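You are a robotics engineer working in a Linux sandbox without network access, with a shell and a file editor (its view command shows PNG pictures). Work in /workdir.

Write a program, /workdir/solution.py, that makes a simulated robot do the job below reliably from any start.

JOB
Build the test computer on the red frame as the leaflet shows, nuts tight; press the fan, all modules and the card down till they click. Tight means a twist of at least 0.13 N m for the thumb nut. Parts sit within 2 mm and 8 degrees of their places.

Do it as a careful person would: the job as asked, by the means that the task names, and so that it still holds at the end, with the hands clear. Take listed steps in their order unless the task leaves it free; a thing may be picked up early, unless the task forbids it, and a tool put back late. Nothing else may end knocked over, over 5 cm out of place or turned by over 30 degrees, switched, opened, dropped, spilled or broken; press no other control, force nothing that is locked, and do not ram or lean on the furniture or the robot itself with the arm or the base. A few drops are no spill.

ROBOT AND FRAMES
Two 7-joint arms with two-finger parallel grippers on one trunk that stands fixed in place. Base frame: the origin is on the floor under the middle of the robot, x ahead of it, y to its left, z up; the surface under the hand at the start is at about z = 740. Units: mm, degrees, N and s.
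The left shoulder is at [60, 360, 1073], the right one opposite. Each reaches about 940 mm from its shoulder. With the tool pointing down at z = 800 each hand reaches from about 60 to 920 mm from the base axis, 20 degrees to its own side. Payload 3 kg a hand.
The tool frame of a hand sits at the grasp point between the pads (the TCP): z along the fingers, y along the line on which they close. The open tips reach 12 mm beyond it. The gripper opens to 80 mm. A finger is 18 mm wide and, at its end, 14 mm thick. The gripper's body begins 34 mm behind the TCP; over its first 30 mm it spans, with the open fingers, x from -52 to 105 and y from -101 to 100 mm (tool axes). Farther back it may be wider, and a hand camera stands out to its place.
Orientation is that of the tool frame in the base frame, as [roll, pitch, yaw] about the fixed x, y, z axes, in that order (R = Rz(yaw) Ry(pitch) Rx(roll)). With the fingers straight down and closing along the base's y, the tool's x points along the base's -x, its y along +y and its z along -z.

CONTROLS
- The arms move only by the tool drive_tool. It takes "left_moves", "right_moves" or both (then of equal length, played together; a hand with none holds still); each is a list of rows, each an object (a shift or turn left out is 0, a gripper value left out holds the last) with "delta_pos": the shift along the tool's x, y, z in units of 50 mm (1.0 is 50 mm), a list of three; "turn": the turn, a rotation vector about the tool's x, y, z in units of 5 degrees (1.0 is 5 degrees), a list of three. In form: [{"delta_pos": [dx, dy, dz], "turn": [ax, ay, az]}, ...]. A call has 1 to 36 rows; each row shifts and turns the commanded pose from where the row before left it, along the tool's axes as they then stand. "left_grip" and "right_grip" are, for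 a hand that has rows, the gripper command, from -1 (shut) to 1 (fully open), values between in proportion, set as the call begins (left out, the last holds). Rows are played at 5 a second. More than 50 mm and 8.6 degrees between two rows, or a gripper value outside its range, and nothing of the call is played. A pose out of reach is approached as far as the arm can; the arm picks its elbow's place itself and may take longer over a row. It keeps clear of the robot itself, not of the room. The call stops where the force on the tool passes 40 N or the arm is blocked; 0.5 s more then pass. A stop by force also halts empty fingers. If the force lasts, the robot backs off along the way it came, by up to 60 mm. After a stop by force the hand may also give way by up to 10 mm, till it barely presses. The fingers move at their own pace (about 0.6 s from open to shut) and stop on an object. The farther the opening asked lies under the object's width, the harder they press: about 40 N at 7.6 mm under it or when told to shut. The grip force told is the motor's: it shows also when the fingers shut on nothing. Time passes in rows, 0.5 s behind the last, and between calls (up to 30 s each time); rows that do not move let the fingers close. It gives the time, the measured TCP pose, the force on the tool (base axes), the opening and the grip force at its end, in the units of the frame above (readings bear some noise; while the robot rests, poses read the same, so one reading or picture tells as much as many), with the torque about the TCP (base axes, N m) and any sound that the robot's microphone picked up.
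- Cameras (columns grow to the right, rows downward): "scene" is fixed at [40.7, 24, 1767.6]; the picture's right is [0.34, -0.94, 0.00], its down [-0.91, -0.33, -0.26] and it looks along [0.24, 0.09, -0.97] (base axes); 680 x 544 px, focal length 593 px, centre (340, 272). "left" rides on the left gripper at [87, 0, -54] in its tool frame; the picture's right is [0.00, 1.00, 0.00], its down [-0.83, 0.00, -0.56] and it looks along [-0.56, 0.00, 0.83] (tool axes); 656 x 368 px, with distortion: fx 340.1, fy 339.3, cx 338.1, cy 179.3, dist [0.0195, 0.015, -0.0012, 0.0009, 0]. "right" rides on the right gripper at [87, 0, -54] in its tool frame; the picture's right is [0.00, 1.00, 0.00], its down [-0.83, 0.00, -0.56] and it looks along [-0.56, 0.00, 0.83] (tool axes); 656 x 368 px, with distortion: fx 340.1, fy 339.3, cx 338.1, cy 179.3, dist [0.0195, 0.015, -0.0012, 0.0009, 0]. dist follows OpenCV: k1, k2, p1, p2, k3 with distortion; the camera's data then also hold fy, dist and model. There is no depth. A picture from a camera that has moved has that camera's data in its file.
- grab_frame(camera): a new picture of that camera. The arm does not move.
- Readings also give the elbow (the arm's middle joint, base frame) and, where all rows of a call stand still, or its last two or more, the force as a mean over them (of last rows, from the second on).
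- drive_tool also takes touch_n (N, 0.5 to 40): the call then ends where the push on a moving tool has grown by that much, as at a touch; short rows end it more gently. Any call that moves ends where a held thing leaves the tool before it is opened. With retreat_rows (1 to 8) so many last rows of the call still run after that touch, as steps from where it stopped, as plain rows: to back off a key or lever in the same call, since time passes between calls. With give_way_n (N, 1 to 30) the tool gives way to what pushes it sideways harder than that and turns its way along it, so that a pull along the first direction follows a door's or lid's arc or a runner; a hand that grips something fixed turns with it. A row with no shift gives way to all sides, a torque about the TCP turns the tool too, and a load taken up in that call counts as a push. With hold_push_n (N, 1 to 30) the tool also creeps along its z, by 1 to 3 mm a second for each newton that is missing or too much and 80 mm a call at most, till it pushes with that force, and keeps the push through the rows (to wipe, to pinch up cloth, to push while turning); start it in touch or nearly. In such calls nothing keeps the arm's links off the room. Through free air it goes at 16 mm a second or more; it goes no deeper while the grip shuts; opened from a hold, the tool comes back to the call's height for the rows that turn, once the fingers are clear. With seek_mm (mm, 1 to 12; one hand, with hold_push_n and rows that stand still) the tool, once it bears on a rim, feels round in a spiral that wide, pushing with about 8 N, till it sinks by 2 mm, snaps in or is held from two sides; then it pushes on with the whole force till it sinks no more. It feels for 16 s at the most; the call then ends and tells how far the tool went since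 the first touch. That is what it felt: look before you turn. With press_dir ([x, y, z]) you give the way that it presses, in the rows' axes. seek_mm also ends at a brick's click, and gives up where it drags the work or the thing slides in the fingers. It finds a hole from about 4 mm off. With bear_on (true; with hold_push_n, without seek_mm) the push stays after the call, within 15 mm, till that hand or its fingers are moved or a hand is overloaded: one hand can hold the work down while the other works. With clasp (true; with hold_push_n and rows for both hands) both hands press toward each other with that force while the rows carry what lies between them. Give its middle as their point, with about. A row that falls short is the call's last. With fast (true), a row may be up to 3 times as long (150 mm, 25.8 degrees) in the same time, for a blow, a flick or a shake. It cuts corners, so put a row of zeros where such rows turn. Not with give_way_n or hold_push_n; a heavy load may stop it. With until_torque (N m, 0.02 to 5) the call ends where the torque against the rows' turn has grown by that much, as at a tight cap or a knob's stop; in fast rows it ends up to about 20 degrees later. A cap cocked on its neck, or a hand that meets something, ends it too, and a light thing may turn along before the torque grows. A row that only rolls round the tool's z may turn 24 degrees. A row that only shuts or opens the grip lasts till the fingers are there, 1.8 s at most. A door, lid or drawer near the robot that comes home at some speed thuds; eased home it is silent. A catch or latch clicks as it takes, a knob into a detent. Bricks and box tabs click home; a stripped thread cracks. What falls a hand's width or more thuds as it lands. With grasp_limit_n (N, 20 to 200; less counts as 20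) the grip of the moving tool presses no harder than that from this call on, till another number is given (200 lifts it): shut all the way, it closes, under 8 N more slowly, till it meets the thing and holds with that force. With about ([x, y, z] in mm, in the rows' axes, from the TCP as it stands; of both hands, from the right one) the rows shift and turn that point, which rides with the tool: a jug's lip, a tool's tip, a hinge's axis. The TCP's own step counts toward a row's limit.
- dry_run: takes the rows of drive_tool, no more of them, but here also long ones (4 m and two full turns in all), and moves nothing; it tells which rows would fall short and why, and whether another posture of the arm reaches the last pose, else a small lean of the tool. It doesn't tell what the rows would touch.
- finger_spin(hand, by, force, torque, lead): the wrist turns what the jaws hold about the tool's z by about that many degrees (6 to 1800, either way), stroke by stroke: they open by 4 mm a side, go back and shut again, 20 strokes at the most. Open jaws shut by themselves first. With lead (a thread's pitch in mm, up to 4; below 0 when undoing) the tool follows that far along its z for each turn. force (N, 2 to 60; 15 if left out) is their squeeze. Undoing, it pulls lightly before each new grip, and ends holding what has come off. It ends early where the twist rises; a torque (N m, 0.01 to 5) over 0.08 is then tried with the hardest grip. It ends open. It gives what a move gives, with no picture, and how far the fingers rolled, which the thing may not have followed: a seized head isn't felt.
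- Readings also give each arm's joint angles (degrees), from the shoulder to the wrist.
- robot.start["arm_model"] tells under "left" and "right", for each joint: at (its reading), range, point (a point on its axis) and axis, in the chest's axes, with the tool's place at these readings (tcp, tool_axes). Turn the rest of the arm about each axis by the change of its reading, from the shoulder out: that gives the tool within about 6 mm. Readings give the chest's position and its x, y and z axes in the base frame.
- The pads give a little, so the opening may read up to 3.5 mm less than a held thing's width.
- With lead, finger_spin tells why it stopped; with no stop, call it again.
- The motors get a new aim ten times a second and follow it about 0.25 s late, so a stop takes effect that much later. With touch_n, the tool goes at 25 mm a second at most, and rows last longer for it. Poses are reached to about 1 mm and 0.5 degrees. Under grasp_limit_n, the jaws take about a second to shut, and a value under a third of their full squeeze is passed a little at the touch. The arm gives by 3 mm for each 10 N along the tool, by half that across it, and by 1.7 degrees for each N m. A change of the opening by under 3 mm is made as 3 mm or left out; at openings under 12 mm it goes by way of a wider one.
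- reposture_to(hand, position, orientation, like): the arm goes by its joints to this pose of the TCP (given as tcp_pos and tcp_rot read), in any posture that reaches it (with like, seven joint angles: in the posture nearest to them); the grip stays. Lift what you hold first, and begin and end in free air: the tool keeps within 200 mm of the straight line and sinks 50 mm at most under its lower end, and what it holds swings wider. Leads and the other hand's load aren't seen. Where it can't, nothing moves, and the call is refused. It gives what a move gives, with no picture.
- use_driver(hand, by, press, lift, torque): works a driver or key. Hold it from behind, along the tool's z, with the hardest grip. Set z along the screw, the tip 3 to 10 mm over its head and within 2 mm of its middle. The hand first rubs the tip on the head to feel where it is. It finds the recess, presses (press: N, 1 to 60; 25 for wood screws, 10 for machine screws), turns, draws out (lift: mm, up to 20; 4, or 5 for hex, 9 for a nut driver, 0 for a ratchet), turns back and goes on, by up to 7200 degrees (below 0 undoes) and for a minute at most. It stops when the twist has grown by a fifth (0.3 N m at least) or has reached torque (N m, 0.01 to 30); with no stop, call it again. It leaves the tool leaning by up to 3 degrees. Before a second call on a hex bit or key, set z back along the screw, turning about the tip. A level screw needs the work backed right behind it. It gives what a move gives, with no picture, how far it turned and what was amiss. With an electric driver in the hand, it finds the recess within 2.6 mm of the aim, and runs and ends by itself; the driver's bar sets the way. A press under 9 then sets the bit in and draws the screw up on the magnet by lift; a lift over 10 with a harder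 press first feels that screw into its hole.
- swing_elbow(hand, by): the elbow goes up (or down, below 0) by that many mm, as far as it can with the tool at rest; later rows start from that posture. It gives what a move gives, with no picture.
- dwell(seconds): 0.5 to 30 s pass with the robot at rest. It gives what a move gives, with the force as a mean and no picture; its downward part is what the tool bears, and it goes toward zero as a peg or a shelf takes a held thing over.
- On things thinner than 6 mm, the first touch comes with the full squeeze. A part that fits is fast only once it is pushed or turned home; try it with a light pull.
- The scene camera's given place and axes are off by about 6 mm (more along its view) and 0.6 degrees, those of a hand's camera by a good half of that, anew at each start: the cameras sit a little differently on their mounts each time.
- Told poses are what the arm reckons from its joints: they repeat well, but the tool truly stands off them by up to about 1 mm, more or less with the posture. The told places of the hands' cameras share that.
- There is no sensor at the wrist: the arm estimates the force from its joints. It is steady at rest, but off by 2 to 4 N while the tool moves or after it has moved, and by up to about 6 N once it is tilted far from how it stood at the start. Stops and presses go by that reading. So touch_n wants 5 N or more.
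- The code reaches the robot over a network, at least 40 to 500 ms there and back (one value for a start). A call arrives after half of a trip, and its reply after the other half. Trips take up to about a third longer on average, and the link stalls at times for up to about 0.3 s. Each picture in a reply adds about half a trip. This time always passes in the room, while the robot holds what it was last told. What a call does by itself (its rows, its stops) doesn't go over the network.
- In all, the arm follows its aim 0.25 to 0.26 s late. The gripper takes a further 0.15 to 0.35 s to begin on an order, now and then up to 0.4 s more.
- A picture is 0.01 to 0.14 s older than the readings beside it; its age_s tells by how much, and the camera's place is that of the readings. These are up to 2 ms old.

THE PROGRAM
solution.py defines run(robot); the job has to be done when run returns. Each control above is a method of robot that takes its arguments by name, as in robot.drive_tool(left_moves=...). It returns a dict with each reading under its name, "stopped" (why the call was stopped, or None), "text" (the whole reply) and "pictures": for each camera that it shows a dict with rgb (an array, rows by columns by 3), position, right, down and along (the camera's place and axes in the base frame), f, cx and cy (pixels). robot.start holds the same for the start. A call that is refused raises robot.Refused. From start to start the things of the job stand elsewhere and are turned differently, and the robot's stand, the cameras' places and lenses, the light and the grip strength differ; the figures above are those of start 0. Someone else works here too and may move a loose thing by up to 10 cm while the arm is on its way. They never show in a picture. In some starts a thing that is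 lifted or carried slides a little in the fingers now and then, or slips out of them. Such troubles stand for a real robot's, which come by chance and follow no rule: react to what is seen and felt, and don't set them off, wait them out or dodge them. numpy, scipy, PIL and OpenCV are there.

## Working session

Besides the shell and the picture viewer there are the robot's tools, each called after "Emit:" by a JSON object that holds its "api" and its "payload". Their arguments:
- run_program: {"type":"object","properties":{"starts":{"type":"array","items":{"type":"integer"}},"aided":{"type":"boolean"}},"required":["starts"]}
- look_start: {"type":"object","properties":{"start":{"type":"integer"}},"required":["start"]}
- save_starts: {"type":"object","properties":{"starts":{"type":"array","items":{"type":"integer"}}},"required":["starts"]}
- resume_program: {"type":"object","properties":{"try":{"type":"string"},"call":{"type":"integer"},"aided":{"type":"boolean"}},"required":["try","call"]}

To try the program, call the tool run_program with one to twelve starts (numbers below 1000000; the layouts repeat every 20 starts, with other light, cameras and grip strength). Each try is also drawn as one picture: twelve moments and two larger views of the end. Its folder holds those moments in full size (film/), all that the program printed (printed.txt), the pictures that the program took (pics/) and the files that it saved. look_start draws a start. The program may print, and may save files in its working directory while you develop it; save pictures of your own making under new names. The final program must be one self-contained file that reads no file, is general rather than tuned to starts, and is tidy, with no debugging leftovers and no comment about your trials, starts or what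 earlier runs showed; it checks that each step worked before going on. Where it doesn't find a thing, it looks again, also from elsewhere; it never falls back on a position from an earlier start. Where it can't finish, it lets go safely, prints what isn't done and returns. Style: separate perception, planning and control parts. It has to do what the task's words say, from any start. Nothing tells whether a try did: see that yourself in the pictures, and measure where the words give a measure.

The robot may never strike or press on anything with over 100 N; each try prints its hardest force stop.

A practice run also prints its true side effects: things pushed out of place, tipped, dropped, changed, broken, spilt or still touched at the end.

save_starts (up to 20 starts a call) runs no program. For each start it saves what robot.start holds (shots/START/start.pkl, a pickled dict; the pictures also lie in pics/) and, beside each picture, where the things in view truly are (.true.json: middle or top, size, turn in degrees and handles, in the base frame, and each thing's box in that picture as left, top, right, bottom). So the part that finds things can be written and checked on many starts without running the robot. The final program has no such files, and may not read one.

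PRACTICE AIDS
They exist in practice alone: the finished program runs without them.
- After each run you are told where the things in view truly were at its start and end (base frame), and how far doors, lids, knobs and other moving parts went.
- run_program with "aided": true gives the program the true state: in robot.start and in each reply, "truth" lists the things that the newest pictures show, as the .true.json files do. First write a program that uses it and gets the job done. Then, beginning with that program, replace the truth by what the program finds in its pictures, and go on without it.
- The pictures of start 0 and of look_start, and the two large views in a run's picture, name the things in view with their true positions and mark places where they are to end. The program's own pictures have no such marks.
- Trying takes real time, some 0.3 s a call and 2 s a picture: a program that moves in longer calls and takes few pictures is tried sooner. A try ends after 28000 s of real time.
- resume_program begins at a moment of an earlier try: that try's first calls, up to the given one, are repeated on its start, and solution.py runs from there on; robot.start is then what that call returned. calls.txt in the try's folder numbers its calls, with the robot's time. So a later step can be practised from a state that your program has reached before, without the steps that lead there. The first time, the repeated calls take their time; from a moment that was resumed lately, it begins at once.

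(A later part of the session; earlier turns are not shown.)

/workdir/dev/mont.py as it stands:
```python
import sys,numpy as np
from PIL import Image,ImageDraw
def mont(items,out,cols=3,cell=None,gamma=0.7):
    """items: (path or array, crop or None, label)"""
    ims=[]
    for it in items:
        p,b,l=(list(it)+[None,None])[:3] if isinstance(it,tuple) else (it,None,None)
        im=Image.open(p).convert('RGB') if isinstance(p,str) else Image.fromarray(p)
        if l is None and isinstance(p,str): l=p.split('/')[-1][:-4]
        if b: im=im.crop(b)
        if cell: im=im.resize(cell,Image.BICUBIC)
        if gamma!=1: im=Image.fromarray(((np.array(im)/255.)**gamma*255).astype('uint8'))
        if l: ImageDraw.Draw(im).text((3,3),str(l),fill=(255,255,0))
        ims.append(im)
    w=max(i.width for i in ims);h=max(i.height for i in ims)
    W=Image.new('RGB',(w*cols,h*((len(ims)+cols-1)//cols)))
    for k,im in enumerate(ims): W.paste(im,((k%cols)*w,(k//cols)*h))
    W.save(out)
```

View /tmp/m1.png

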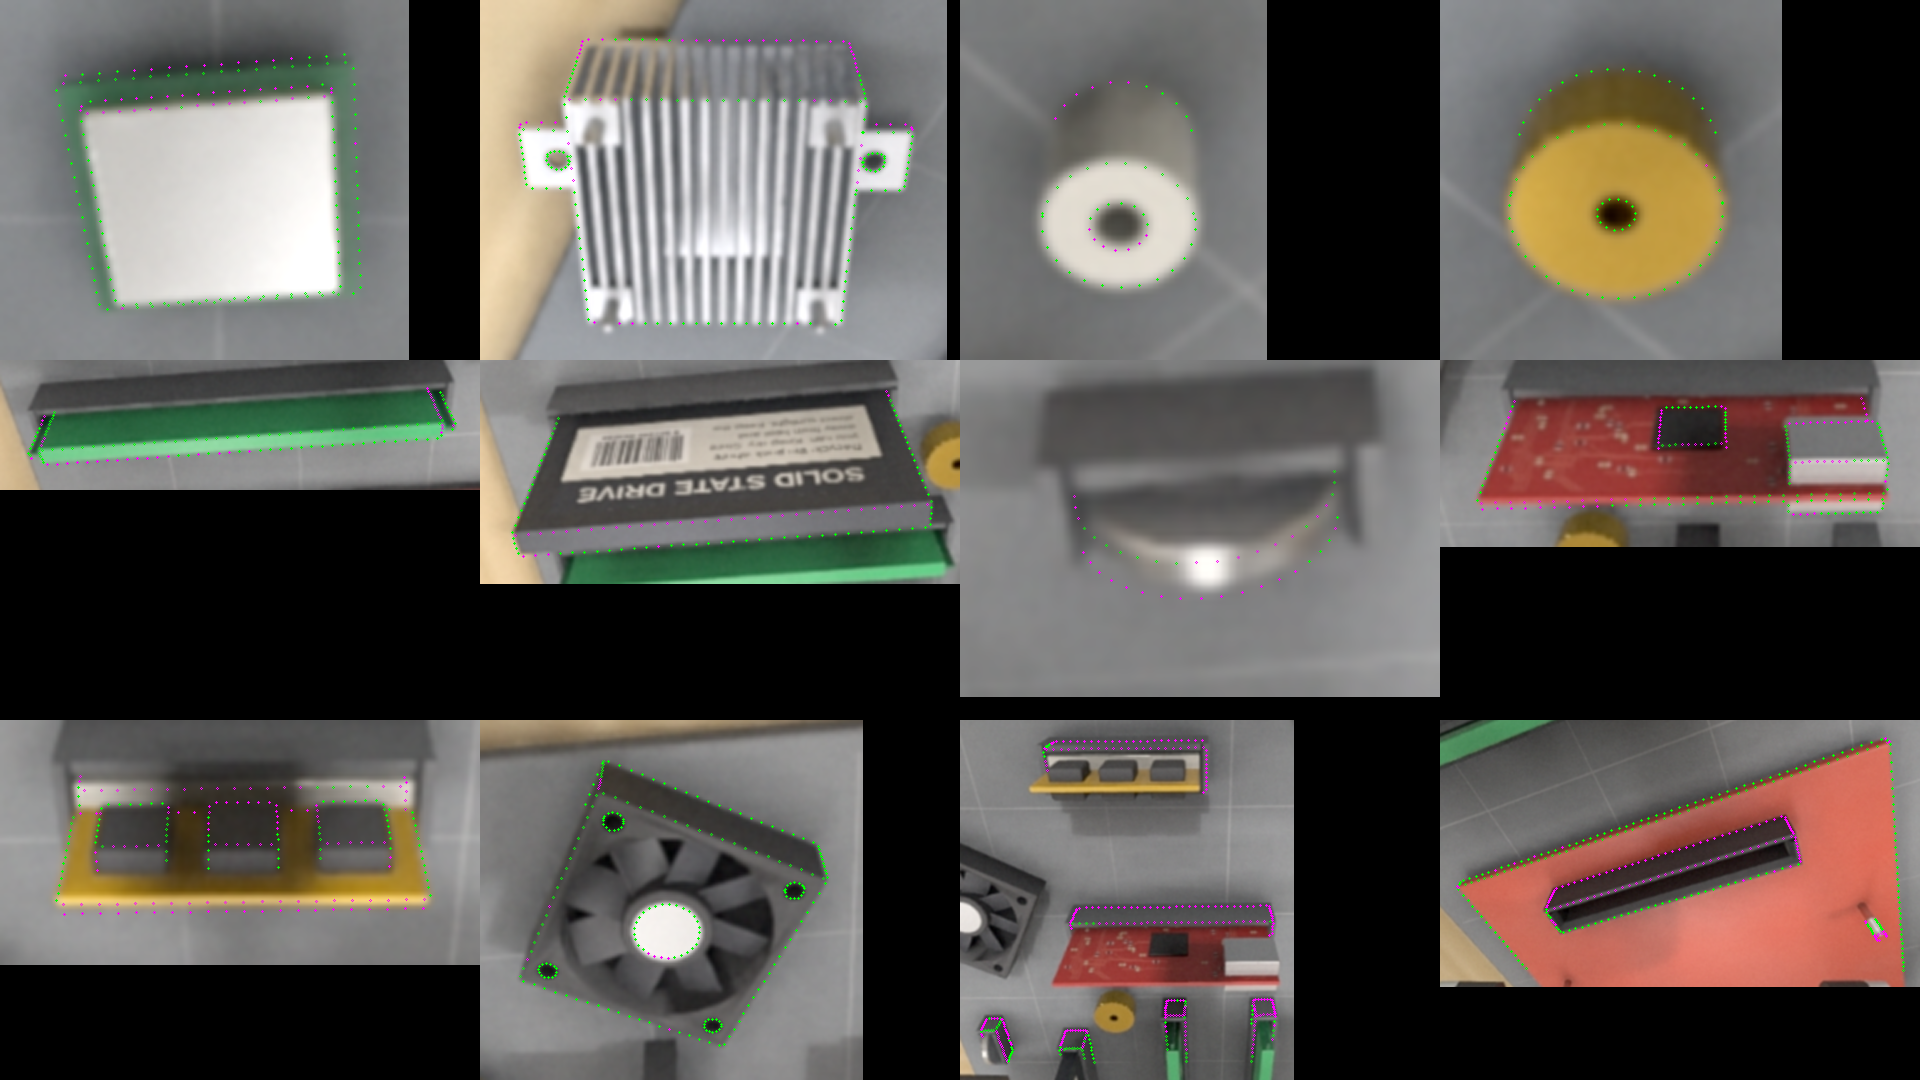

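```bash
cd /workdir && ls -la . src dev runs && cat dev/build.sh && wc -l src/*.py dev/*.py
```

```text
.:
total 48
drwxr-xr-x  8 agent agent 4096 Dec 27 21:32 .
drwxr-xr-x 22 root  root  4096 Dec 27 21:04 ..
drwxr-xr-x  2 agent agent 4096 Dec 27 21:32 dev
drwxr-xr-x  2 agent agent 4096 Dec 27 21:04 pics
drwxr-xr-x 11 agent agent 4096 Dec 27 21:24 runs
drwxr-xr-x 22 agent agent 4096 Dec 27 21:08 shots
-rw-r--r--  1 agent agent 9201 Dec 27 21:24 solution.py
drwxr-xr-x  2 agent agent 4096 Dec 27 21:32 src
drwxr-xr-x  3 agent agent 4096 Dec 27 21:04 start0

dev:
total 44
drwxr-xr-x 2 agent agent 4096 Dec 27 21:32 .
drwxr-xr-x 8 agent agent 4096 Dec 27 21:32 ..
-rw-r--r-- 1 agent agent 2832 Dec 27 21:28 ba.py
-rw-r--r-- 1 agent agent 2039 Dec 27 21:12 base.py
-rw-r--r-- 1 agent agent 2054 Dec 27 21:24 base2.py
-rwxr-xr-x 1 agent agent  266 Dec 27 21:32 build.sh
-rw-r--r-- 1 agent agent 1328 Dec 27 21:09 geo.py
-rw-r--r-- 1 agent agent 2936 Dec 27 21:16 kin.py
-rw-r--r-- 1 agent agent  893 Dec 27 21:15 mont.py
-rw-r--r-- 1 agent agent 1350 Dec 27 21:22 orth.py
-rw-r--r-- 1 agent agent 3130 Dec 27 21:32 tools.py

runs:
total 44
drwxr-xr-x 11 agent agent 4096 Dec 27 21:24 .
drwxr-xr-x  8 agent agent 4096 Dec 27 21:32 ..
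drwxr-xr-x  4 agent agent 4096 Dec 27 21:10 002_start0
drwxr-xr-x  4 agent agent 4096 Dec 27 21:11 003_start0
drwxr-xr-x  4 agent agent 4096 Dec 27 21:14 004_start15
drwxr-xr-x  4 agent agent 4096 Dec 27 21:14 004_start16
drwxr-xr-x  4 agent agent 4096 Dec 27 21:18 005_start9
drwxr-xr-x  4 agent agent 4096 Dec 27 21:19 006_start9
drwxr-xr-x  4 agent agent 4096 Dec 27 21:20 007_start9
drwxr-xr-x  4 agent agent 4096 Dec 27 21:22 008_start9
drwxr-xr-x  4 agent agent 4096 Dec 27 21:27 009_start6

src:
total 40
drwxr-xr-x 2 agent agent 4096 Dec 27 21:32 .
drwxr-xr-x 8 agent agent 4096 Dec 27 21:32 ..
-rw-r--r-- 1 agent agent  165 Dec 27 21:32 00_head.py
-rw-r--r-- 1 agent agent 2230 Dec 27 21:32 10_geometry.py
-rw-r--r-- 1 agent agent 7917 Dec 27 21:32 20_shapes.py
-rw-r--r-- 1 agent agent 3596 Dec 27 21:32 25_parts.py
-rw-r--r-- 1 agent agent 9934 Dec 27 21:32 30_vision.py
#!/bin/bash
# build.sh out [extra files]: concatenates src
cd /workdir; out=$1; shift
python3 - "$out" "$@" <<'P'
import sys,glob
fs=sorted(glob.glob('src/*.py'))+sys.argv[2:]
open(sys.argv[1],'w').write('\n\n\n'.join(open(f).read().strip('\n') for f in fs)+'\n')
P
    7 src/00_head.py
   83 src/10_geometry.py
  158 src/20_shapes.py
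   54 src/25_parts.py
  191 src/30_vision.py
   45 dev/ba.py
   44 dev/base.py
   38 dev/base2.py
   30 dev/geo.py
   61 dev/kin.py
   18 dev/mont.py
   24 dev/orth.py
   54 dev/tools.py
  807 total
```

```bash
cd /workdir && cat src/00_head.py src/10_geometry.py src/20_shapes.py src/25_parts.py
```

```text
"""Builds the test computer on the red frame, as the leaflet shows."""

import itertools

import cv2
import numpy as np
from scipy.spatial.transform import Rotation
# ----------------------------------------------------------------------------
# Geometry: poses are 4 x 4 matrices, lengths are mm, angles degrees
# ----------------------------------------------------------------------------

UP = np.array([0.0, 0.0, 1.0])


def unit(v):
    v = np.asarray(v, float)
    return v / np.maximum(np.linalg.norm(v, axis=-1, keepdims=True), 1e-9)


def shift(x=0.0, y=0.0, z=0.0):
    pose = np.eye(4)
    pose[:3, 3] = x, y, z
    return pose


def turn(axis, angle=1.0):
    """A turn about 'x', 'y' or 'z', or by a rotation vector."""
    if isinstance(axis, str):
        axis = np.eye(3)["xyz".index(axis)]
    pose = np.eye(4)
    pose[:3, :3] = Rotation.from_rotvec(np.asarray(axis, float) * angle, degrees=True).as_matrix()
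    return pose


def placed(pose, point):
    """The same orientation at another place."""
    pose = pose.copy()
    pose[:3, 3] = point
    return pose


def inverse(pose):
    return placed(placed(pose, 0).T, -pose[:3, :3].T @ pose[:3, 3])


def apply(pose, points):
    return np.asarray(points, float) @ pose[:3, :3].T + pose[:3, 3]


def rotation_vector(pose):
    return Rotation.from_matrix(pose[:3, :3]).as_rotvec(degrees=True)


def nudged(pose, step):
    """Shifted by step[:3] and turned about its own origin by step[3:], both in outer axes."""
    return placed(turn(step[3:]) @ pose, pose[:3, 3] + step[:3])


def difference(a, b):
    """The step that nudges pose b to pose a."""
    return np.r_[a[:3, 3] - b[:3, 3], rotation_vector(a @ inverse(b))]


def angle_between(a, b):
    return float(np.degrees(np.arccos(np.clip(unit(a) @ unit(b), -1, 1))))


def bearing(v):
    return float(np.degrees(np.arctan2(v[1], v[0])))


def wrapped(angle, period=360.0):
    return (angle + period / 2) % period - period / 2


def frame_from(y_axis, z_axis, point):
    """A pose with this z axis, and its y axis as near to y_axis as can be."""
    z = unit(z_axis)
    x = unit(np.cross(y_axis, z))
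    pose = shift(*point)
    pose[:3, :3] = np.c_[x, np.cross(z, x), z]
    return pose


def aligning(a, b):
    """The smallest turn that brings direction a to direction b."""
    return turn(unit(np.cross(a, b)), angle_between(a, b))


DOWN = turn("y", 180)
# ----------------------------------------------------------------------------
# Shapes: every thing is a few boxes and cylinders, each of one material
# ----------------------------------------------------------------------------

# Colour of a material: range of log(R/G), of log(B/G) and of the brightest channel,
# in a picture that is balanced so that the mat is grey at 0.45.
MATERIALS = {
    "black": ((-0.25, 0.25), (-0.25, 0.3), (0.0, 0.36)),
    "grey": ((-0.12, 0.12), (-0.15, 0.15), (0.12, 0.62)),
    "metal": ((-0.12, 0.22), (-0.3, 0.15), (0.2, 2.0)),
    "white": ((-0.08, 0.12), (-0.2, 0.1), (0.36, 2.0)),
    "hole": ((-1.0, 1.2), (-1.5, 1.0), (0.0, 0.9)),
    "red": ((0.5, 2.5), (-0.5, 0.3), (0.12, 2.0)),
    "blue": ((-1.2, -0.12), (0.2, 1.2), (0.08, 2.0)),
    "green": ((-2.0, -0.25), (-0.9, -0.05), (0.08, 2.0)),
    "gold": ((0.0, 0.55), (-3.0, -0.6), (0.12, 2.0)),
    "ring": ((0.0, 0.4), (-1.2, -0.2), (0.3, 2.0)),
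}
MATERIAL_NAMES = list(MATERIALS)


def box(x, y, z, material, traced=True):
    """A box from three (low, high) ranges; a single number r stands for (-r, r).

    A solid that is not traced hides things and is in the way, but gives no edges.
    """
    ranges = [(-r, r) if np.isscalar(r) else r for r in (x, y, z)]
    return [(np.array(ranges, float).T, -1, MATERIAL_NAMES.index(material), traced)]


def around(middle, half):
    return middle - half, middle + half


def cylinder(x, y, radius, z, material, traced=True):
    (corners, _, colour, _), = box(around(x, radius), around(y, radius), z, material)
    return [(corners, 2, colour, traced)]


def socket(x, y, half_x, half_y, z, material, wall=2.0):
    """An open box with thin walls."""
    inner_x, inner_y = half_x - wall, half_y - wall
    return (box(around(x, half_x), around(y, half_y), z, material)
            + box(around(x, inner_x), around(y, inner_y), (z[1] - 0.5, z[1] + 0.02), "hole", False))


class Shape:
    def __init__(self, *solids):
        solids = [solid for group in solids for solid in group]
        self.low, self.high = np.array([solid[0] for solid in solids]).transpose(1, 0, 2)
        self.axis, self.material, self.traced = (np.array([solid[i] for solid in solids]) for i in (1, 2, 3))
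        self.bounds = np.array([self.low.min(0), self.high.max(0)])
        self.radius = float(np.linalg.norm(np.abs(self.bounds).max(0)))
        self._edges = self._fixed_edges()

    def _fixed_edges(self, spacing=1.5):
        """Points on box edges and cylinder rims: solid, place within it (0 to 1), tangent."""
        rows = [np.zeros((0, 7))]
        for i in np.flatnonzero(self.traced):
            size = self.high[i] - self.low[i]
            if self.axis[i] < 0:
                for a in np.flatnonzero(size > 2.5):
                    count = int(min(size[a] / spacing, 8 + size[a] / 4))
                    for corner in itertools.product((0, 1), repeat=2):
                        place = np.insert(np.tile(corner, (count, 1)).astype(float), a,
                                          np.linspace(1 / size[a], 1 - 1 / size[a], count), axis=1)
                        rows.append(np.c_[np.full(count, i), place, np.tile(np.eye(3)[a], (count, 1))])
            else:
                a = self.axis[i]
                count = int(max(14, np.pi * size[a - 1] / spacing))
                phase = np.arange(count) * 2 * np.pi / count
                ring = np.c_[np.cos(phase), np.sin(phase)]
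                for end in (0, 1):
                    rows.append(np.c_[np.full(count, i), np.insert(ring / 2 + 0.5, a, end, axis=1),
                                      np.insert(ring[:, ::-1] * (-1, 1), a, 0, axis=1)])
        return np.concatenate(rows)

    def edges(self, eye):
        """All edge points, with the outlines of cylinders as they are seen from the eye."""
        rows = [self._edges]
        for i in np.flatnonzero(self.traced & (self.axis >= 0)):
            a, size = self.axis[i], self.high[i] - self.low[i]
            to_eye = np.delete(eye - (self.low[i] + self.high[i]) / 2, a)
            near = size[a - 1] / 2 / max(np.linalg.norm(to_eye), 1e-6)
            if size[a] > 2.5 and near < 0.8:
                count = int(size[a] / 1.2)
                along = np.linspace(0.8 / size[a], 1 - 0.8 / size[a], count)
                for side in (-1, 1):
                    phase = np.arctan2(to_eye[1], to_eye[0]) + side * np.arccos(near)
                    ring = np.tile([np.cos(phase), np.sin(phase)], (count, 1))
                    rows.append(np.c_[np.full(count, i), np.insert(ring / 2 + 0.5, a, along, axis=1),
                                      np.tile(np.eye(3)[a], (count, 1))])
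        rows = np.concatenate(rows)
        solid = rows[:, 0].astype(int)
        return self.low[solid] + rows[:, 1:4] * (self.high - self.low)[solid], rows[:, 4:], rows[:, :4]

    def cast(self, eye, rays):
        """For rays eye + t * ray: the first t that hits, the material and the face's axis."""
        rays = np.where(np.abs(rays) < 1e-9, 1e-9, rays)
        first, second = (self.low - eye) / rays[:, None], (self.high - eye) / rays[:, None]
        near, far = np.minimum(first, second), np.maximum(first, second)
        face, enter, leave = near.argmax(2), near.max(2), far.min(2)
        for i in np.flatnonzero(self.axis >= 0):
            a = self.axis[i]
            start = np.delete(eye - (self.low[i] + self.high[i]) / 2, a)
            flat = np.delete(rays, a, axis=1)
            square, half = (flat ** 2).sum(1), flat @ start
            gap = half ** 2 - square * (start @ start - ((self.high[i] - self.low[i])[a - 1] / 2) ** 2)
            root = np.sqrt(np.maximum(gap, 0))
            side = (-half - root) / square
            face[:, i] = np.where(side > near[:, i, a], 3, a)
            enter[:, i] = np.maximum(side, near[:, i, a])
            leave[:, i] = np.where(gap > 0, np.minimum((root - half) / square, far[:, i, a]), -1)
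        enter = np.where((enter < leave) & (enter > 0), enter, np.inf)
        solid, rows = enter.argmin(1), np.arange(len(rays))
        return enter[rows, solid], self.material[solid], face[rows, solid]

    def distance(self, points):
        """How far points lie outside the shape (below 0: inside)."""
        offset = np.abs(points[:, None] - (self.low + self.high) / 2)
        half = (self.high - self.low) / 2
        over = offset - half
        for i in np.flatnonzero(self.axis >= 0):
            across = [k for k in range(3) if k != self.axis[i]]
            over[:, i, across[0]] = np.linalg.norm(offset[:, i, across], axis=1) - half[i, across[0]]
            over[:, i, across[1]] = -1e3
        return (np.linalg.norm(np.maximum(over, 0), axis=2) + np.minimum(over.max(2), 0)).min(1)

    def surface(self, spacing):
        """Points all over the solids."""
        clouds = []
        for low, high, a in zip(self.low, self.high, self.axis):
            counts = np.maximum(np.ceil((high - low) / spacing).astype(int) + 1, 2 if a < 0 else 3)
            grid = np.stack(np.meshgrid(*[np.linspace(-1, 1, n) for n in counts]), -1).reshape(-1, 3)
            grid = grid[np.abs(grid).max(1) > 0.999]
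            if a >= 0:
                across = [k for k in range(3) if k != a]
                flat = grid[:, across]
                grid[:, across] = unit(flat) * np.abs(flat).max(1, keepdims=True)
            clouds.append((low + high) / 2 + grid * (high - low) / 2)
        return np.concatenate(clouds)


class Body:
    """A shape at a pose in the base frame."""

    def __init__(self, shape, pose):
        self.shape, self.pose = shape, pose

    @property
    def middle(self):
        return apply(self.pose, self.shape.bounds.mean(0))

    def cast(self, eye, rays):
        return self.shape.cast(apply(inverse(self.pose), eye), rays @ self.pose[:3, :3])

    def distance(self, points):
        return self.shape.distance(apply(inverse(self.pose), points))
# The parts, each in the axes that it has in the finished computer: x toward the drive's
# slot, y toward the memory modules, z up.
CORNERS = [(-1, 1), (1, 1), (-1, -1), (1, -1)]
HOLES = [(78.0 * i, 78.0 * j) for i, j in CORNERS]


def at_corners(half, solid):
    return [piece for i, j in CORNERS for piece in solid(half * i, half * j)]


# The frame's origin lies on its top, in the middle of the four studs.
FRAME = Shape(
    box((-97, 153), 95, (-5, 0), "red"),
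    at_corners(78, lambda x, y: cylinder(x, y, 2, (0, 11), "metal", False) + cylinder(x, y, 2, (11, 22), "metal")
               + cylinder(x, y, 1.2, (22, 25), "metal", False)),
    socket(130, 0, 6.8, 53.5, (0, 16), "black"))
SPACER = Shape(cylinder(0, 0, 6, 6, "white"), cylinder(0, 0, 2.3, 6.02, "hole"))
NUT = Shape(cylinder(0, 0, 10, (-5, 5), "gold"), cylinder(0, 0, 5, (-10, -5), "gold"),
            cylinder(0, 0, 1.8, (-10.02, 5.02), "hole"))
BOARD = Shape(
    box(85, 85, (-1.6, 0), "blue"),
    at_corners(78, lambda x, y: cylinder(x, y, 4.7, (-0.1, 0.02), "ring") + cylinder(x, y, 2.3, (-0.1, 0.04), "hole")),
    box(68, around(64, 3.8), (0, 7.3), "gold"), box(68, around(44, 3.8), (0, 7.3), "gold"),
    box((-85, -63), (6, 32), (0, 26), "metal"), box((-85, -63), (-20, 4), (0, 22), "metal"),
    box((-85, -63), (-41, -23), (0, 28), "metal"),
    box(around(-10, 17), around(-6, 17), (0, 2.4), "white"),
    box((-31, -29), around(-6, 21.2), (0, 5.7), "black"), box((9, 11), around(-6, 21.2), (0, 5.7), "black"),
    [piece for x in ((-29, -22), (2, 9)) for y in ((-27.2, -25.2), (13.2, 15.2))
     for piece in box(x, y, (0, 5.7), "black", False)],
    cylinder(-42, -6, 1.6, (0, 16.5), "gold"), cylinder(22, -6, 1.6, (0, 16.5), "gold"),
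    [piece for y in range(-18, 23, 10)
     for piece in cylinder(42, y, 3, (0, 7.2), "black", False) + cylinder(42, y, 2.9, (7.2, 7.4), "metal")],
    box((54, 74), (-8, 12), (0, 0.8), "black"), box((-50, -42), (22, 30), (0, 0.8), "black"),
    box((-55, -45), (-57, -47), (0, 0.8), "black"), box((4, 12), (-52, -44), (0, 0.8), "black"),
    socket(-24, -44, 12.3, 3.8, (0, 7.4), "black"), socket(52, -42, 26, 6.1, (0, 10), "metal"),
    socket(-15, -72, 28, 3.4, (0, 7), "black"))
PROCESSOR = Shape(box(19, 19, (0, 2), "green"), box(16, 16, (2, 5), "metal"))
SINK = Shape(
    box(25, 25, (0, 24), "metal"), box(39, 7, (0, 3), "metal"),
    cylinder(-32, 0, 2.2, (-0.02, 3.02), "hole"), cylinder(32, 0, 2.2, (-0.02, 3.02), "hole"),
    at_corners(20, lambda x, y: cylinder(x, y, 1.6, (24, 31), "metal", False)))
FAN = Shape(box(25, 25, (0, 15), "black"), cylinder(0, 0, 7, (14, 15.02), "white"),
            at_corners(20, lambda x, y: cylinder(x, y, 2, (-0.02, 15.02), "hole")))
CELL = Shape([(np.array([[-10, -1.6, 0], [10, 1.6, 20]], float), 1, MATERIAL_NAMES.index("metal"), True)])
MEMORY = Shape(box(62, 3, (8, 32), "green"), box(66.5, 0.7, (0, 31), "green"))
DRIVE = Shape(box(3.5, 50, (0, 70), "black"))
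POWER = Shape(box(26, 0.8, (18, 41), "gold"), box(25, 5, (8, 18), "white"), box(23, 3.5, (0, 8), "white"),
              [piece for x in (-16, 0, 16) for piece in box(around(x, 5), 5, (22, 33), "black")])
CARD = Shape(box(42, 0.8, (8, 52), "red"), box((-30, 20), 0.8, (0, 8), "gold"),
             box((-42, -22), 7, (35, 49), "metal"), box((-9, 6), 2, (20, 35), "black"))
HOLDERS = Shape(
    socket(208, 35, 5, 69, (-9, 3), "grey"), socket(254, 35, 5, 69, (-9, 3), "grey"),
    socket(310, 40, 6, 53, (-9, 5), "grey"), socket(353, -10, 4, 12.5, (-9, 0), "grey"),
    socket(253, -87, 44, 3.5, (-9, 5), "grey"), socket(266, -153, 28, 7.5, (-9, 5), "grey"))
```

```bash
cd /workdir && cat src/30_vision.py dev/tools.py
```

```text
# ----------------------------------------------------------------------------
# Perception, first part: pictures, and fitting shapes to their edges
# ----------------------------------------------------------------------------

class Lens:
    """What is learnt about one hand camera: its offset from the told place, and its colour balance."""

    def __init__(self):
        self.offset = np.eye(4)
        self.balance = np.ones(3)


class Shot:
    """A picture with its camera, and the bodies that rode on the hand when it was taken."""

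    def __init__(self, picture, lens, riders=()):
        self.lens, self.riders = lens, list(riders)
        self.raw = cv2.GaussianBlur(np.asarray(picture["rgb"])[..., :3].astype(np.float32) / 255, (0, 0), 0.6)
        self.size = np.array(self.raw.shape[1::-1])
        self.told = frame_from(picture["down"], picture["along"], picture["position"])
        self.focal = np.array([picture["f"], picture.get("fy", picture["f"])], float)
        self.centre = np.array([picture["cx"], picture["cy"]], float)
        self.distortion = np.array(picture.get("dist", np.zeros(5)), float)

    @property
    def pose(self):
        return self.told @ self.lens.offset

    @property
    def eye(self):
        return self.pose[:3, 3]

    def project(self, points):
        """Pixels of points in the base frame; what lies behind the camera falls far outside."""
        local = apply(inverse(self.pose), points)
        flat = np.clip(local[..., :2] / np.maximum(local[..., 2:], 1e-3), -3, 3)
        x, y, square = flat[..., 0], flat[..., 1], (flat ** 2).sum(-1)
        k1, k2, p1, p2, k3 = self.distortion
        gain = 1 + square * (k1 + square * (k2 + square * k3))
        bent = np.stack([x * gain + 2 * p1 * x * y + p2 * (square + 2 * x * x),
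                         y * gain + 2 * p2 * x * y + p1 * (square + 2 * y * y)], -1)
        return np.where(local[..., 2:] > 20, bent * self.focal + self.centre, -1e4)

    def rays(self, pixels):
        """Directions in the base frame, scaled to a depth of 1."""
        flat = cv2.undistortPoints(((np.asarray(pixels, float) - self.centre) / self.focal).reshape(-1, 1, 2),
                                   np.eye(3), self.distortion).reshape(-1, 2)
        return np.c_[flat, np.ones(len(flat))] @ self.pose[:3, :3].T

    def inside(self, pixels, border=2):
        return ((pixels >= border) & (pixels <= self.size - 1 - border)).all(-1)

    def colours(self, pixels):
        """Balanced colours at an (n, m, 2) array of pixels."""
        pixels = pixels.astype(np.float32)
        return self.lens.balance.astype(np.float32) * cv2.remap(
            self.raw, pixels[..., 0], pixels[..., 1], cv2.INTER_LINEAR, borderMode=cv2.BORDER_REPLICATE)


def tint(colours):
    """log(R/G), log(B/G) and brightness."""
    logs = np.log(colours + 0.03)
    return np.stack([logs[..., 0] - logs[..., 1], logs[..., 2] - logs[..., 1], colours.max(-1)], -1)


def likeness(tints, material):
    """From 0 to 1: how well tints suit a material (a name, or indices with -1 for anything)."""
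    if isinstance(material, str):
        material = MATERIAL_NAMES.index(material)
    ranges = np.array([*MATERIALS.values(), [(-9, 9)] * 3])[material]
    outside = np.maximum(np.maximum(ranges[..., 0] - tints, tints - ranges[..., 1]), 0) / (0.1, 0.14, 0.07)
    return 1 / (1 + (outside ** 2).sum(-1))


def first_hit(bodies, eye, rays):
    """Depth, material and face of what rays meet first among the bodies."""
    depth, material, face = np.full(len(rays), np.inf), np.full(len(rays), -1), np.full(len(rays), -1)
    direction = unit(rays)
    for number, body in enumerate(bodies):
        to_body = body.pose[:3, 3] - eye
        rows = np.flatnonzero(to_body @ to_body - (direction @ to_body) ** 2 < body.shape.radius ** 2)
        if len(rows):
            hit = body.cast(eye, rays[rows])
            nearer = hit[0] < depth[rows]
            rows = rows[nearer]
            depth[rows], material[rows], face[rows] = hit[0][nearer], hit[1][nearer], hit[2][nearer] + 4 * number
    return depth, material, face


class Trace:
    """The edges of a body that one shot should show, and where the picture has them."""

    def __init__(self, shot, body, others):
        self.shot, self.body = shot, body
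        eye, scene = shot.eye, [body] + [b for b in (*others, *shot.riders) if b is not body]
        local, tangent, source = body.shape.edges(apply(inverse(body.pose), eye))
        rays = apply(body.pose, local) - eye
        across = np.cross(rays, tangent @ body.pose[:3, :3].T)
        length = np.linalg.norm(rays, axis=1, keepdims=True)
        keep = shot.inside(shot.project(eye + rays), 5) & (np.linalg.norm(across, axis=1) > 0.25 * length[:, 0])
        local, rays, length, source = local[keep], rays[keep], length[keep], source[keep]
        across = unit(across[keep]) * length / shot.focal[0]
        sides = [first_hit(scene, eye, rays + s * across) for s in (-0.15, 0.15)]
        own = [(np.abs(depth - 1) * length[:, 0] < 1.0) & (face < 4) for depth, _, face in sides]
        hidden = (np.minimum(sides[0][0], sides[1][0]) - 1) * length[:, 0] < -1.0
        flush = own[0] & own[1] & (sides[0][1] == sides[1][1]) & (sides[0][2] == sides[1][2])
        keep = (own[0] | own[1]) & ~hidden & ~flush
        self.local, self.source, rays, across = local[keep], source[keep], rays[keep], across[keep]
        near = np.array([side[1][keep] for side in sides])
        wide = [first_hit(scene, eye, rays + s * across) for s in (-2.2, 2.2)]
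        self.materials = np.array([side[1] for side in wide])
        # A crease within one material shows faintly; an edge with another close beside it is read less exactly.
        self.worth = np.where(near[0] == near[1], 0.35, 1.0) * np.where((near == self.materials).all(0), 1.0, 0.4)
        self.normal = unit(shot.project(eye + rays + across) - shot.project(eye + rays))
        self.target, self.weight = np.zeros(len(rays)), np.zeros(len(rays))

    def search(self, reach):
        """Finds the best edge within reach pixels of each point."""
        if not len(self.local):
            return
        pixels = self.shot.project(apply(self.body.pose, self.local))
        steps = np.arange(-2 * reach - 5, 2 * reach + 6) / 2
        line = pixels[:, None] + steps[:, None] * self.normal[:, None]
        along = (self.normal[:, ::-1] * (-1, 1))[:, None]
        colours = sum(self.shot.colours(line + s * along) for s in (-1.2, 0, 1.2)) / 3
        tints = tint(colours)
        slope = np.linalg.norm(colours[:, 2:] - colours[:, :-2], axis=2)[:, 3:-3]
        before, peak, after = slope[:, :-2], slope[:, 1:-1], slope[:, 2:]
        first, second = self.materials[:, :, None]
        suits = likeness(tints[:, :-10], first) * likeness(tints[:, 10:], second)
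        swapped = likeness(tints[:, :-10], second) * likeness(tints[:, 10:], first)
        suits = suits * np.where(first == second, 1, 1 - 0.5 * swapped / np.maximum(suits, swapped))
        strength = peak / (tints[:, 5:-5, 2] + 0.15)
        score = suits * strength ** 2 / (strength ** 2 + 0.06 ** 2) * ((peak >= before) & (peak > after))
        score = score * self.shot.inside(line[:, 5:-5], 3) * np.where(first == second, 1, 2)
        best = (score * np.exp(-(steps[5:-5] / reach) ** 2)).argmax(1)
        rows = np.arange(len(best))
        a, b, c = before[rows, best], peak[rows, best], after[rows, best]
        fine = np.clip((a - c) / np.minimum(a - 2 * b + c, -1e-6) / 4, -0.25, 0.25)
        self.target = (pixels * self.normal).sum(1) + steps[5:-5][best] + fine
        self.weight = self.worth * np.minimum(score[rows, best], 1)

    def errors(self):
        """Pixels from each edge point to its edge, and how these shrink as the point moves."""
        points, pose = apply(self.body.pose, self.local), self.shot.pose
        seen = apply(inverse(pose), points)
        slope = np.c_[self.normal, -(self.normal * seen[:, :2]).sum(1) / seen[:, 2]]
        slope = (slope * self.shot.focal[0] / seen[:, 2:]) @ pose[:3, :3].T
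        return self.target - (self.shot.project(points) * self.normal).sum(1), slope, points


def levers(slope, points, origin):
    """How pixels change with a shift (mm) and a turn (degrees) about the origin."""
    return np.c_[slope, np.radians(np.cross(points - origin, slope))]


def robust_weights(trace, errors, scale):
    return trace.weight / (1 + (errors / scale) ** 2) ** 2 / EDGE_NOISE ** 2


def agreement(traces):
    """The share of the expected edges that the pictures show within a pixel."""
    found = sum((trace.weight * np.exp(-trace.errors()[0] ** 2)).sum() for trace in traces)
    return found / (sum(trace.worth.sum() for trace in traces) + 5)


EDGE_NOISE = 0.8


def fit(body, shots, freedom, others=(), reaches=(8, 4, 2, 2), axes=None):
    """Moves a body till its edges lie on those in the shots, and returns their agreement.

    freedom tells how far it may be off (three shifts, three turns), in the base's axes or in those of axes.
    """
    basis = np.kron(np.eye(2), np.eye(3) if axes is None else axes[:3, :3].T)
    prior = basis.T @ np.diag(1 / np.maximum(freedom, 1e-3) ** 2) @ basis
    start, traces = body.pose, []
    for reach in reaches:
        traces = [Trace(shot, body, others) for shot in shots]
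        for trace in traces:
            trace.search(reach)
        for scale in (reach, reach / 2, max(reach / 3, 0.8)):
            matrix, vector = prior.copy(), prior @ difference(start, body.pose)
            for trace in traces:
                errors, slope, points = trace.errors()
                rows = levers(slope, points, body.pose[:3, 3])
                weighted = rows.T * robust_weights(trace, errors, scale)
                matrix += weighted @ rows
                vector += weighted @ errors
            body.pose = nudged(body.pose, np.linalg.solve(matrix, vector))
    return agreement(traces)
import sys,os,subprocess,glob,pickle,json,time
sys.path.insert(0,'/workdir/dev')
subprocess.run(['/workdir/dev/build.sh','/tmp/sol.py']);sys.path.insert(0,'/tmp')
from sol import *
import sol
from geo import load_pic
from mont import mont
np.set_printoptions(precision=2,suppress=True,linewidth=170)
def draw(shot,bodies,others=(),zoom=3,pad=15,reach=2,box_=None):
    T=[Trace(shot,b,list(others)+list(bodies)) for b in bodies]
    px=np.concatenate([shot.project(apply(t.body.pose,t.local)) for t in T]) if T else np.zeros((0,2))
    if box_ is None:
        if len(px): lo=np.maximum(px.min(0)-pad,0).astype(int);hi=np.minimum(px.max(0)+pad,shot.size).astype(int)
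        else: lo,hi=np.zeros(2,int),shot.size
    else: lo,hi=np.array(box_[:2]),np.array(box_[2:])
    if isinstance(zoom,tuple): zoom=min(zoom[0]/(hi-lo)[0],zoom[1]/(hi-lo)[1])
    im=(np.clip(shot.raw*shot.lens.balance,0,1)**0.75*255).astype('uint8')[lo[1]:hi[1],lo[0]:hi[0]]
    im=cv2.resize(im,None,fx=zoom,fy=zoom,interpolation=cv2.INTER_CUBIC)
    for t in T:
        if not len(t.local): continue
        t.search(reach);e=t.errors()[0];p=(shot.project(apply(t.body.pose,t.local))-lo+0.5)*zoom-0.5
        for q,ee,w,wo in zip(p,e,t.weight,t.worth):
            good=abs(ee)<1 and w>0.3*wo
            cv2.circle(im,(int(round(q[0])),int(round(q[1]))),1,(0,255,0) if good else (255,0,255),-1 if wo>0.5 else 1)
    return im
def ba_shots(pk,keys=None):
    C=pickle.load(open(pk,'rb'));out={};L=Lens()
    for k,c in C.items():
        out[k]=Shot(dict(rgb=c.rgb,position=c.p,down=c.R[1],along=c.R[2],f=c.K[0,0],fy=c.K[1,1],cx=c.K[0,2],cy=c.K[1,2],dist=c.dist),L)
        out[k].riders=[Body(Shape(box((-200,200),(23.5,60),(90,91),'hole',False)),out[k].pose)]
    return out
def refine(body,shots,others=(),rounds=3,reach=3,names=None,sig=1.0):
    """fits every face of every solid; prints the results"""
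    S=body.shape;n=len(S.low);lo0,hi0=S.low.copy(),S.high.copy()
    for it in range(rounds):
        T=[Trace(s,body,others) for s in shots];[t.search(reach if it<rounds-1 else 2) for t in T]
        A=[];E=[];W=[]
        for t in T:
            if not len(t.local): continue
            e,g,P=t.errors();g=g@body.pose[:3,:3];i=t.source[:,0].astype(int);f=t.source[:,1:]
            J=np.zeros((len(e),n,2,3));r=np.arange(len(e));J[r,i,0]=g*(1-f);J[r,i,1]=g*f
            A.append(J.reshape(len(e),-1));E.append(e);W.append(t.weight)
        A,E,W=np.concatenate(A),np.concatenate(E),np.concatenate(W)
        cur=np.stack([S.low-lo0,S.high-hi0],1).ravel();x=np.zeros(n*6)
        for sc in (3,2,1,0.8):
            w=W/(1+((E-A@x)/sc)**2)**2/0.64;H=(A.T*w)@A+np.eye(n*6)/sig**2
            x=np.linalg.solve(H,(A.T*w)@E-cur/sig**2)
        x=x.reshape(n,2,3);S.low=S.low+x[:,0];S.high=S.high+x[:,1]
    sd=np.sqrt(np.diag(np.linalg.inv(H))).reshape(n,2,3)
    for i in range(n):
        if S.traced[i]:
            print(' ',i,MATERIAL_NAMES[S.material[i]],'  '.join('(%s)'%','.join('%.1f%s'%(v[i,a],'?' if sd[i,k,a]>0.25 else '') for k,v in enumerate((S.low,S.high))) for a in range(3)))
    res=S.low,S.high;S.low,S.high=lo0,hi0
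    return res
```

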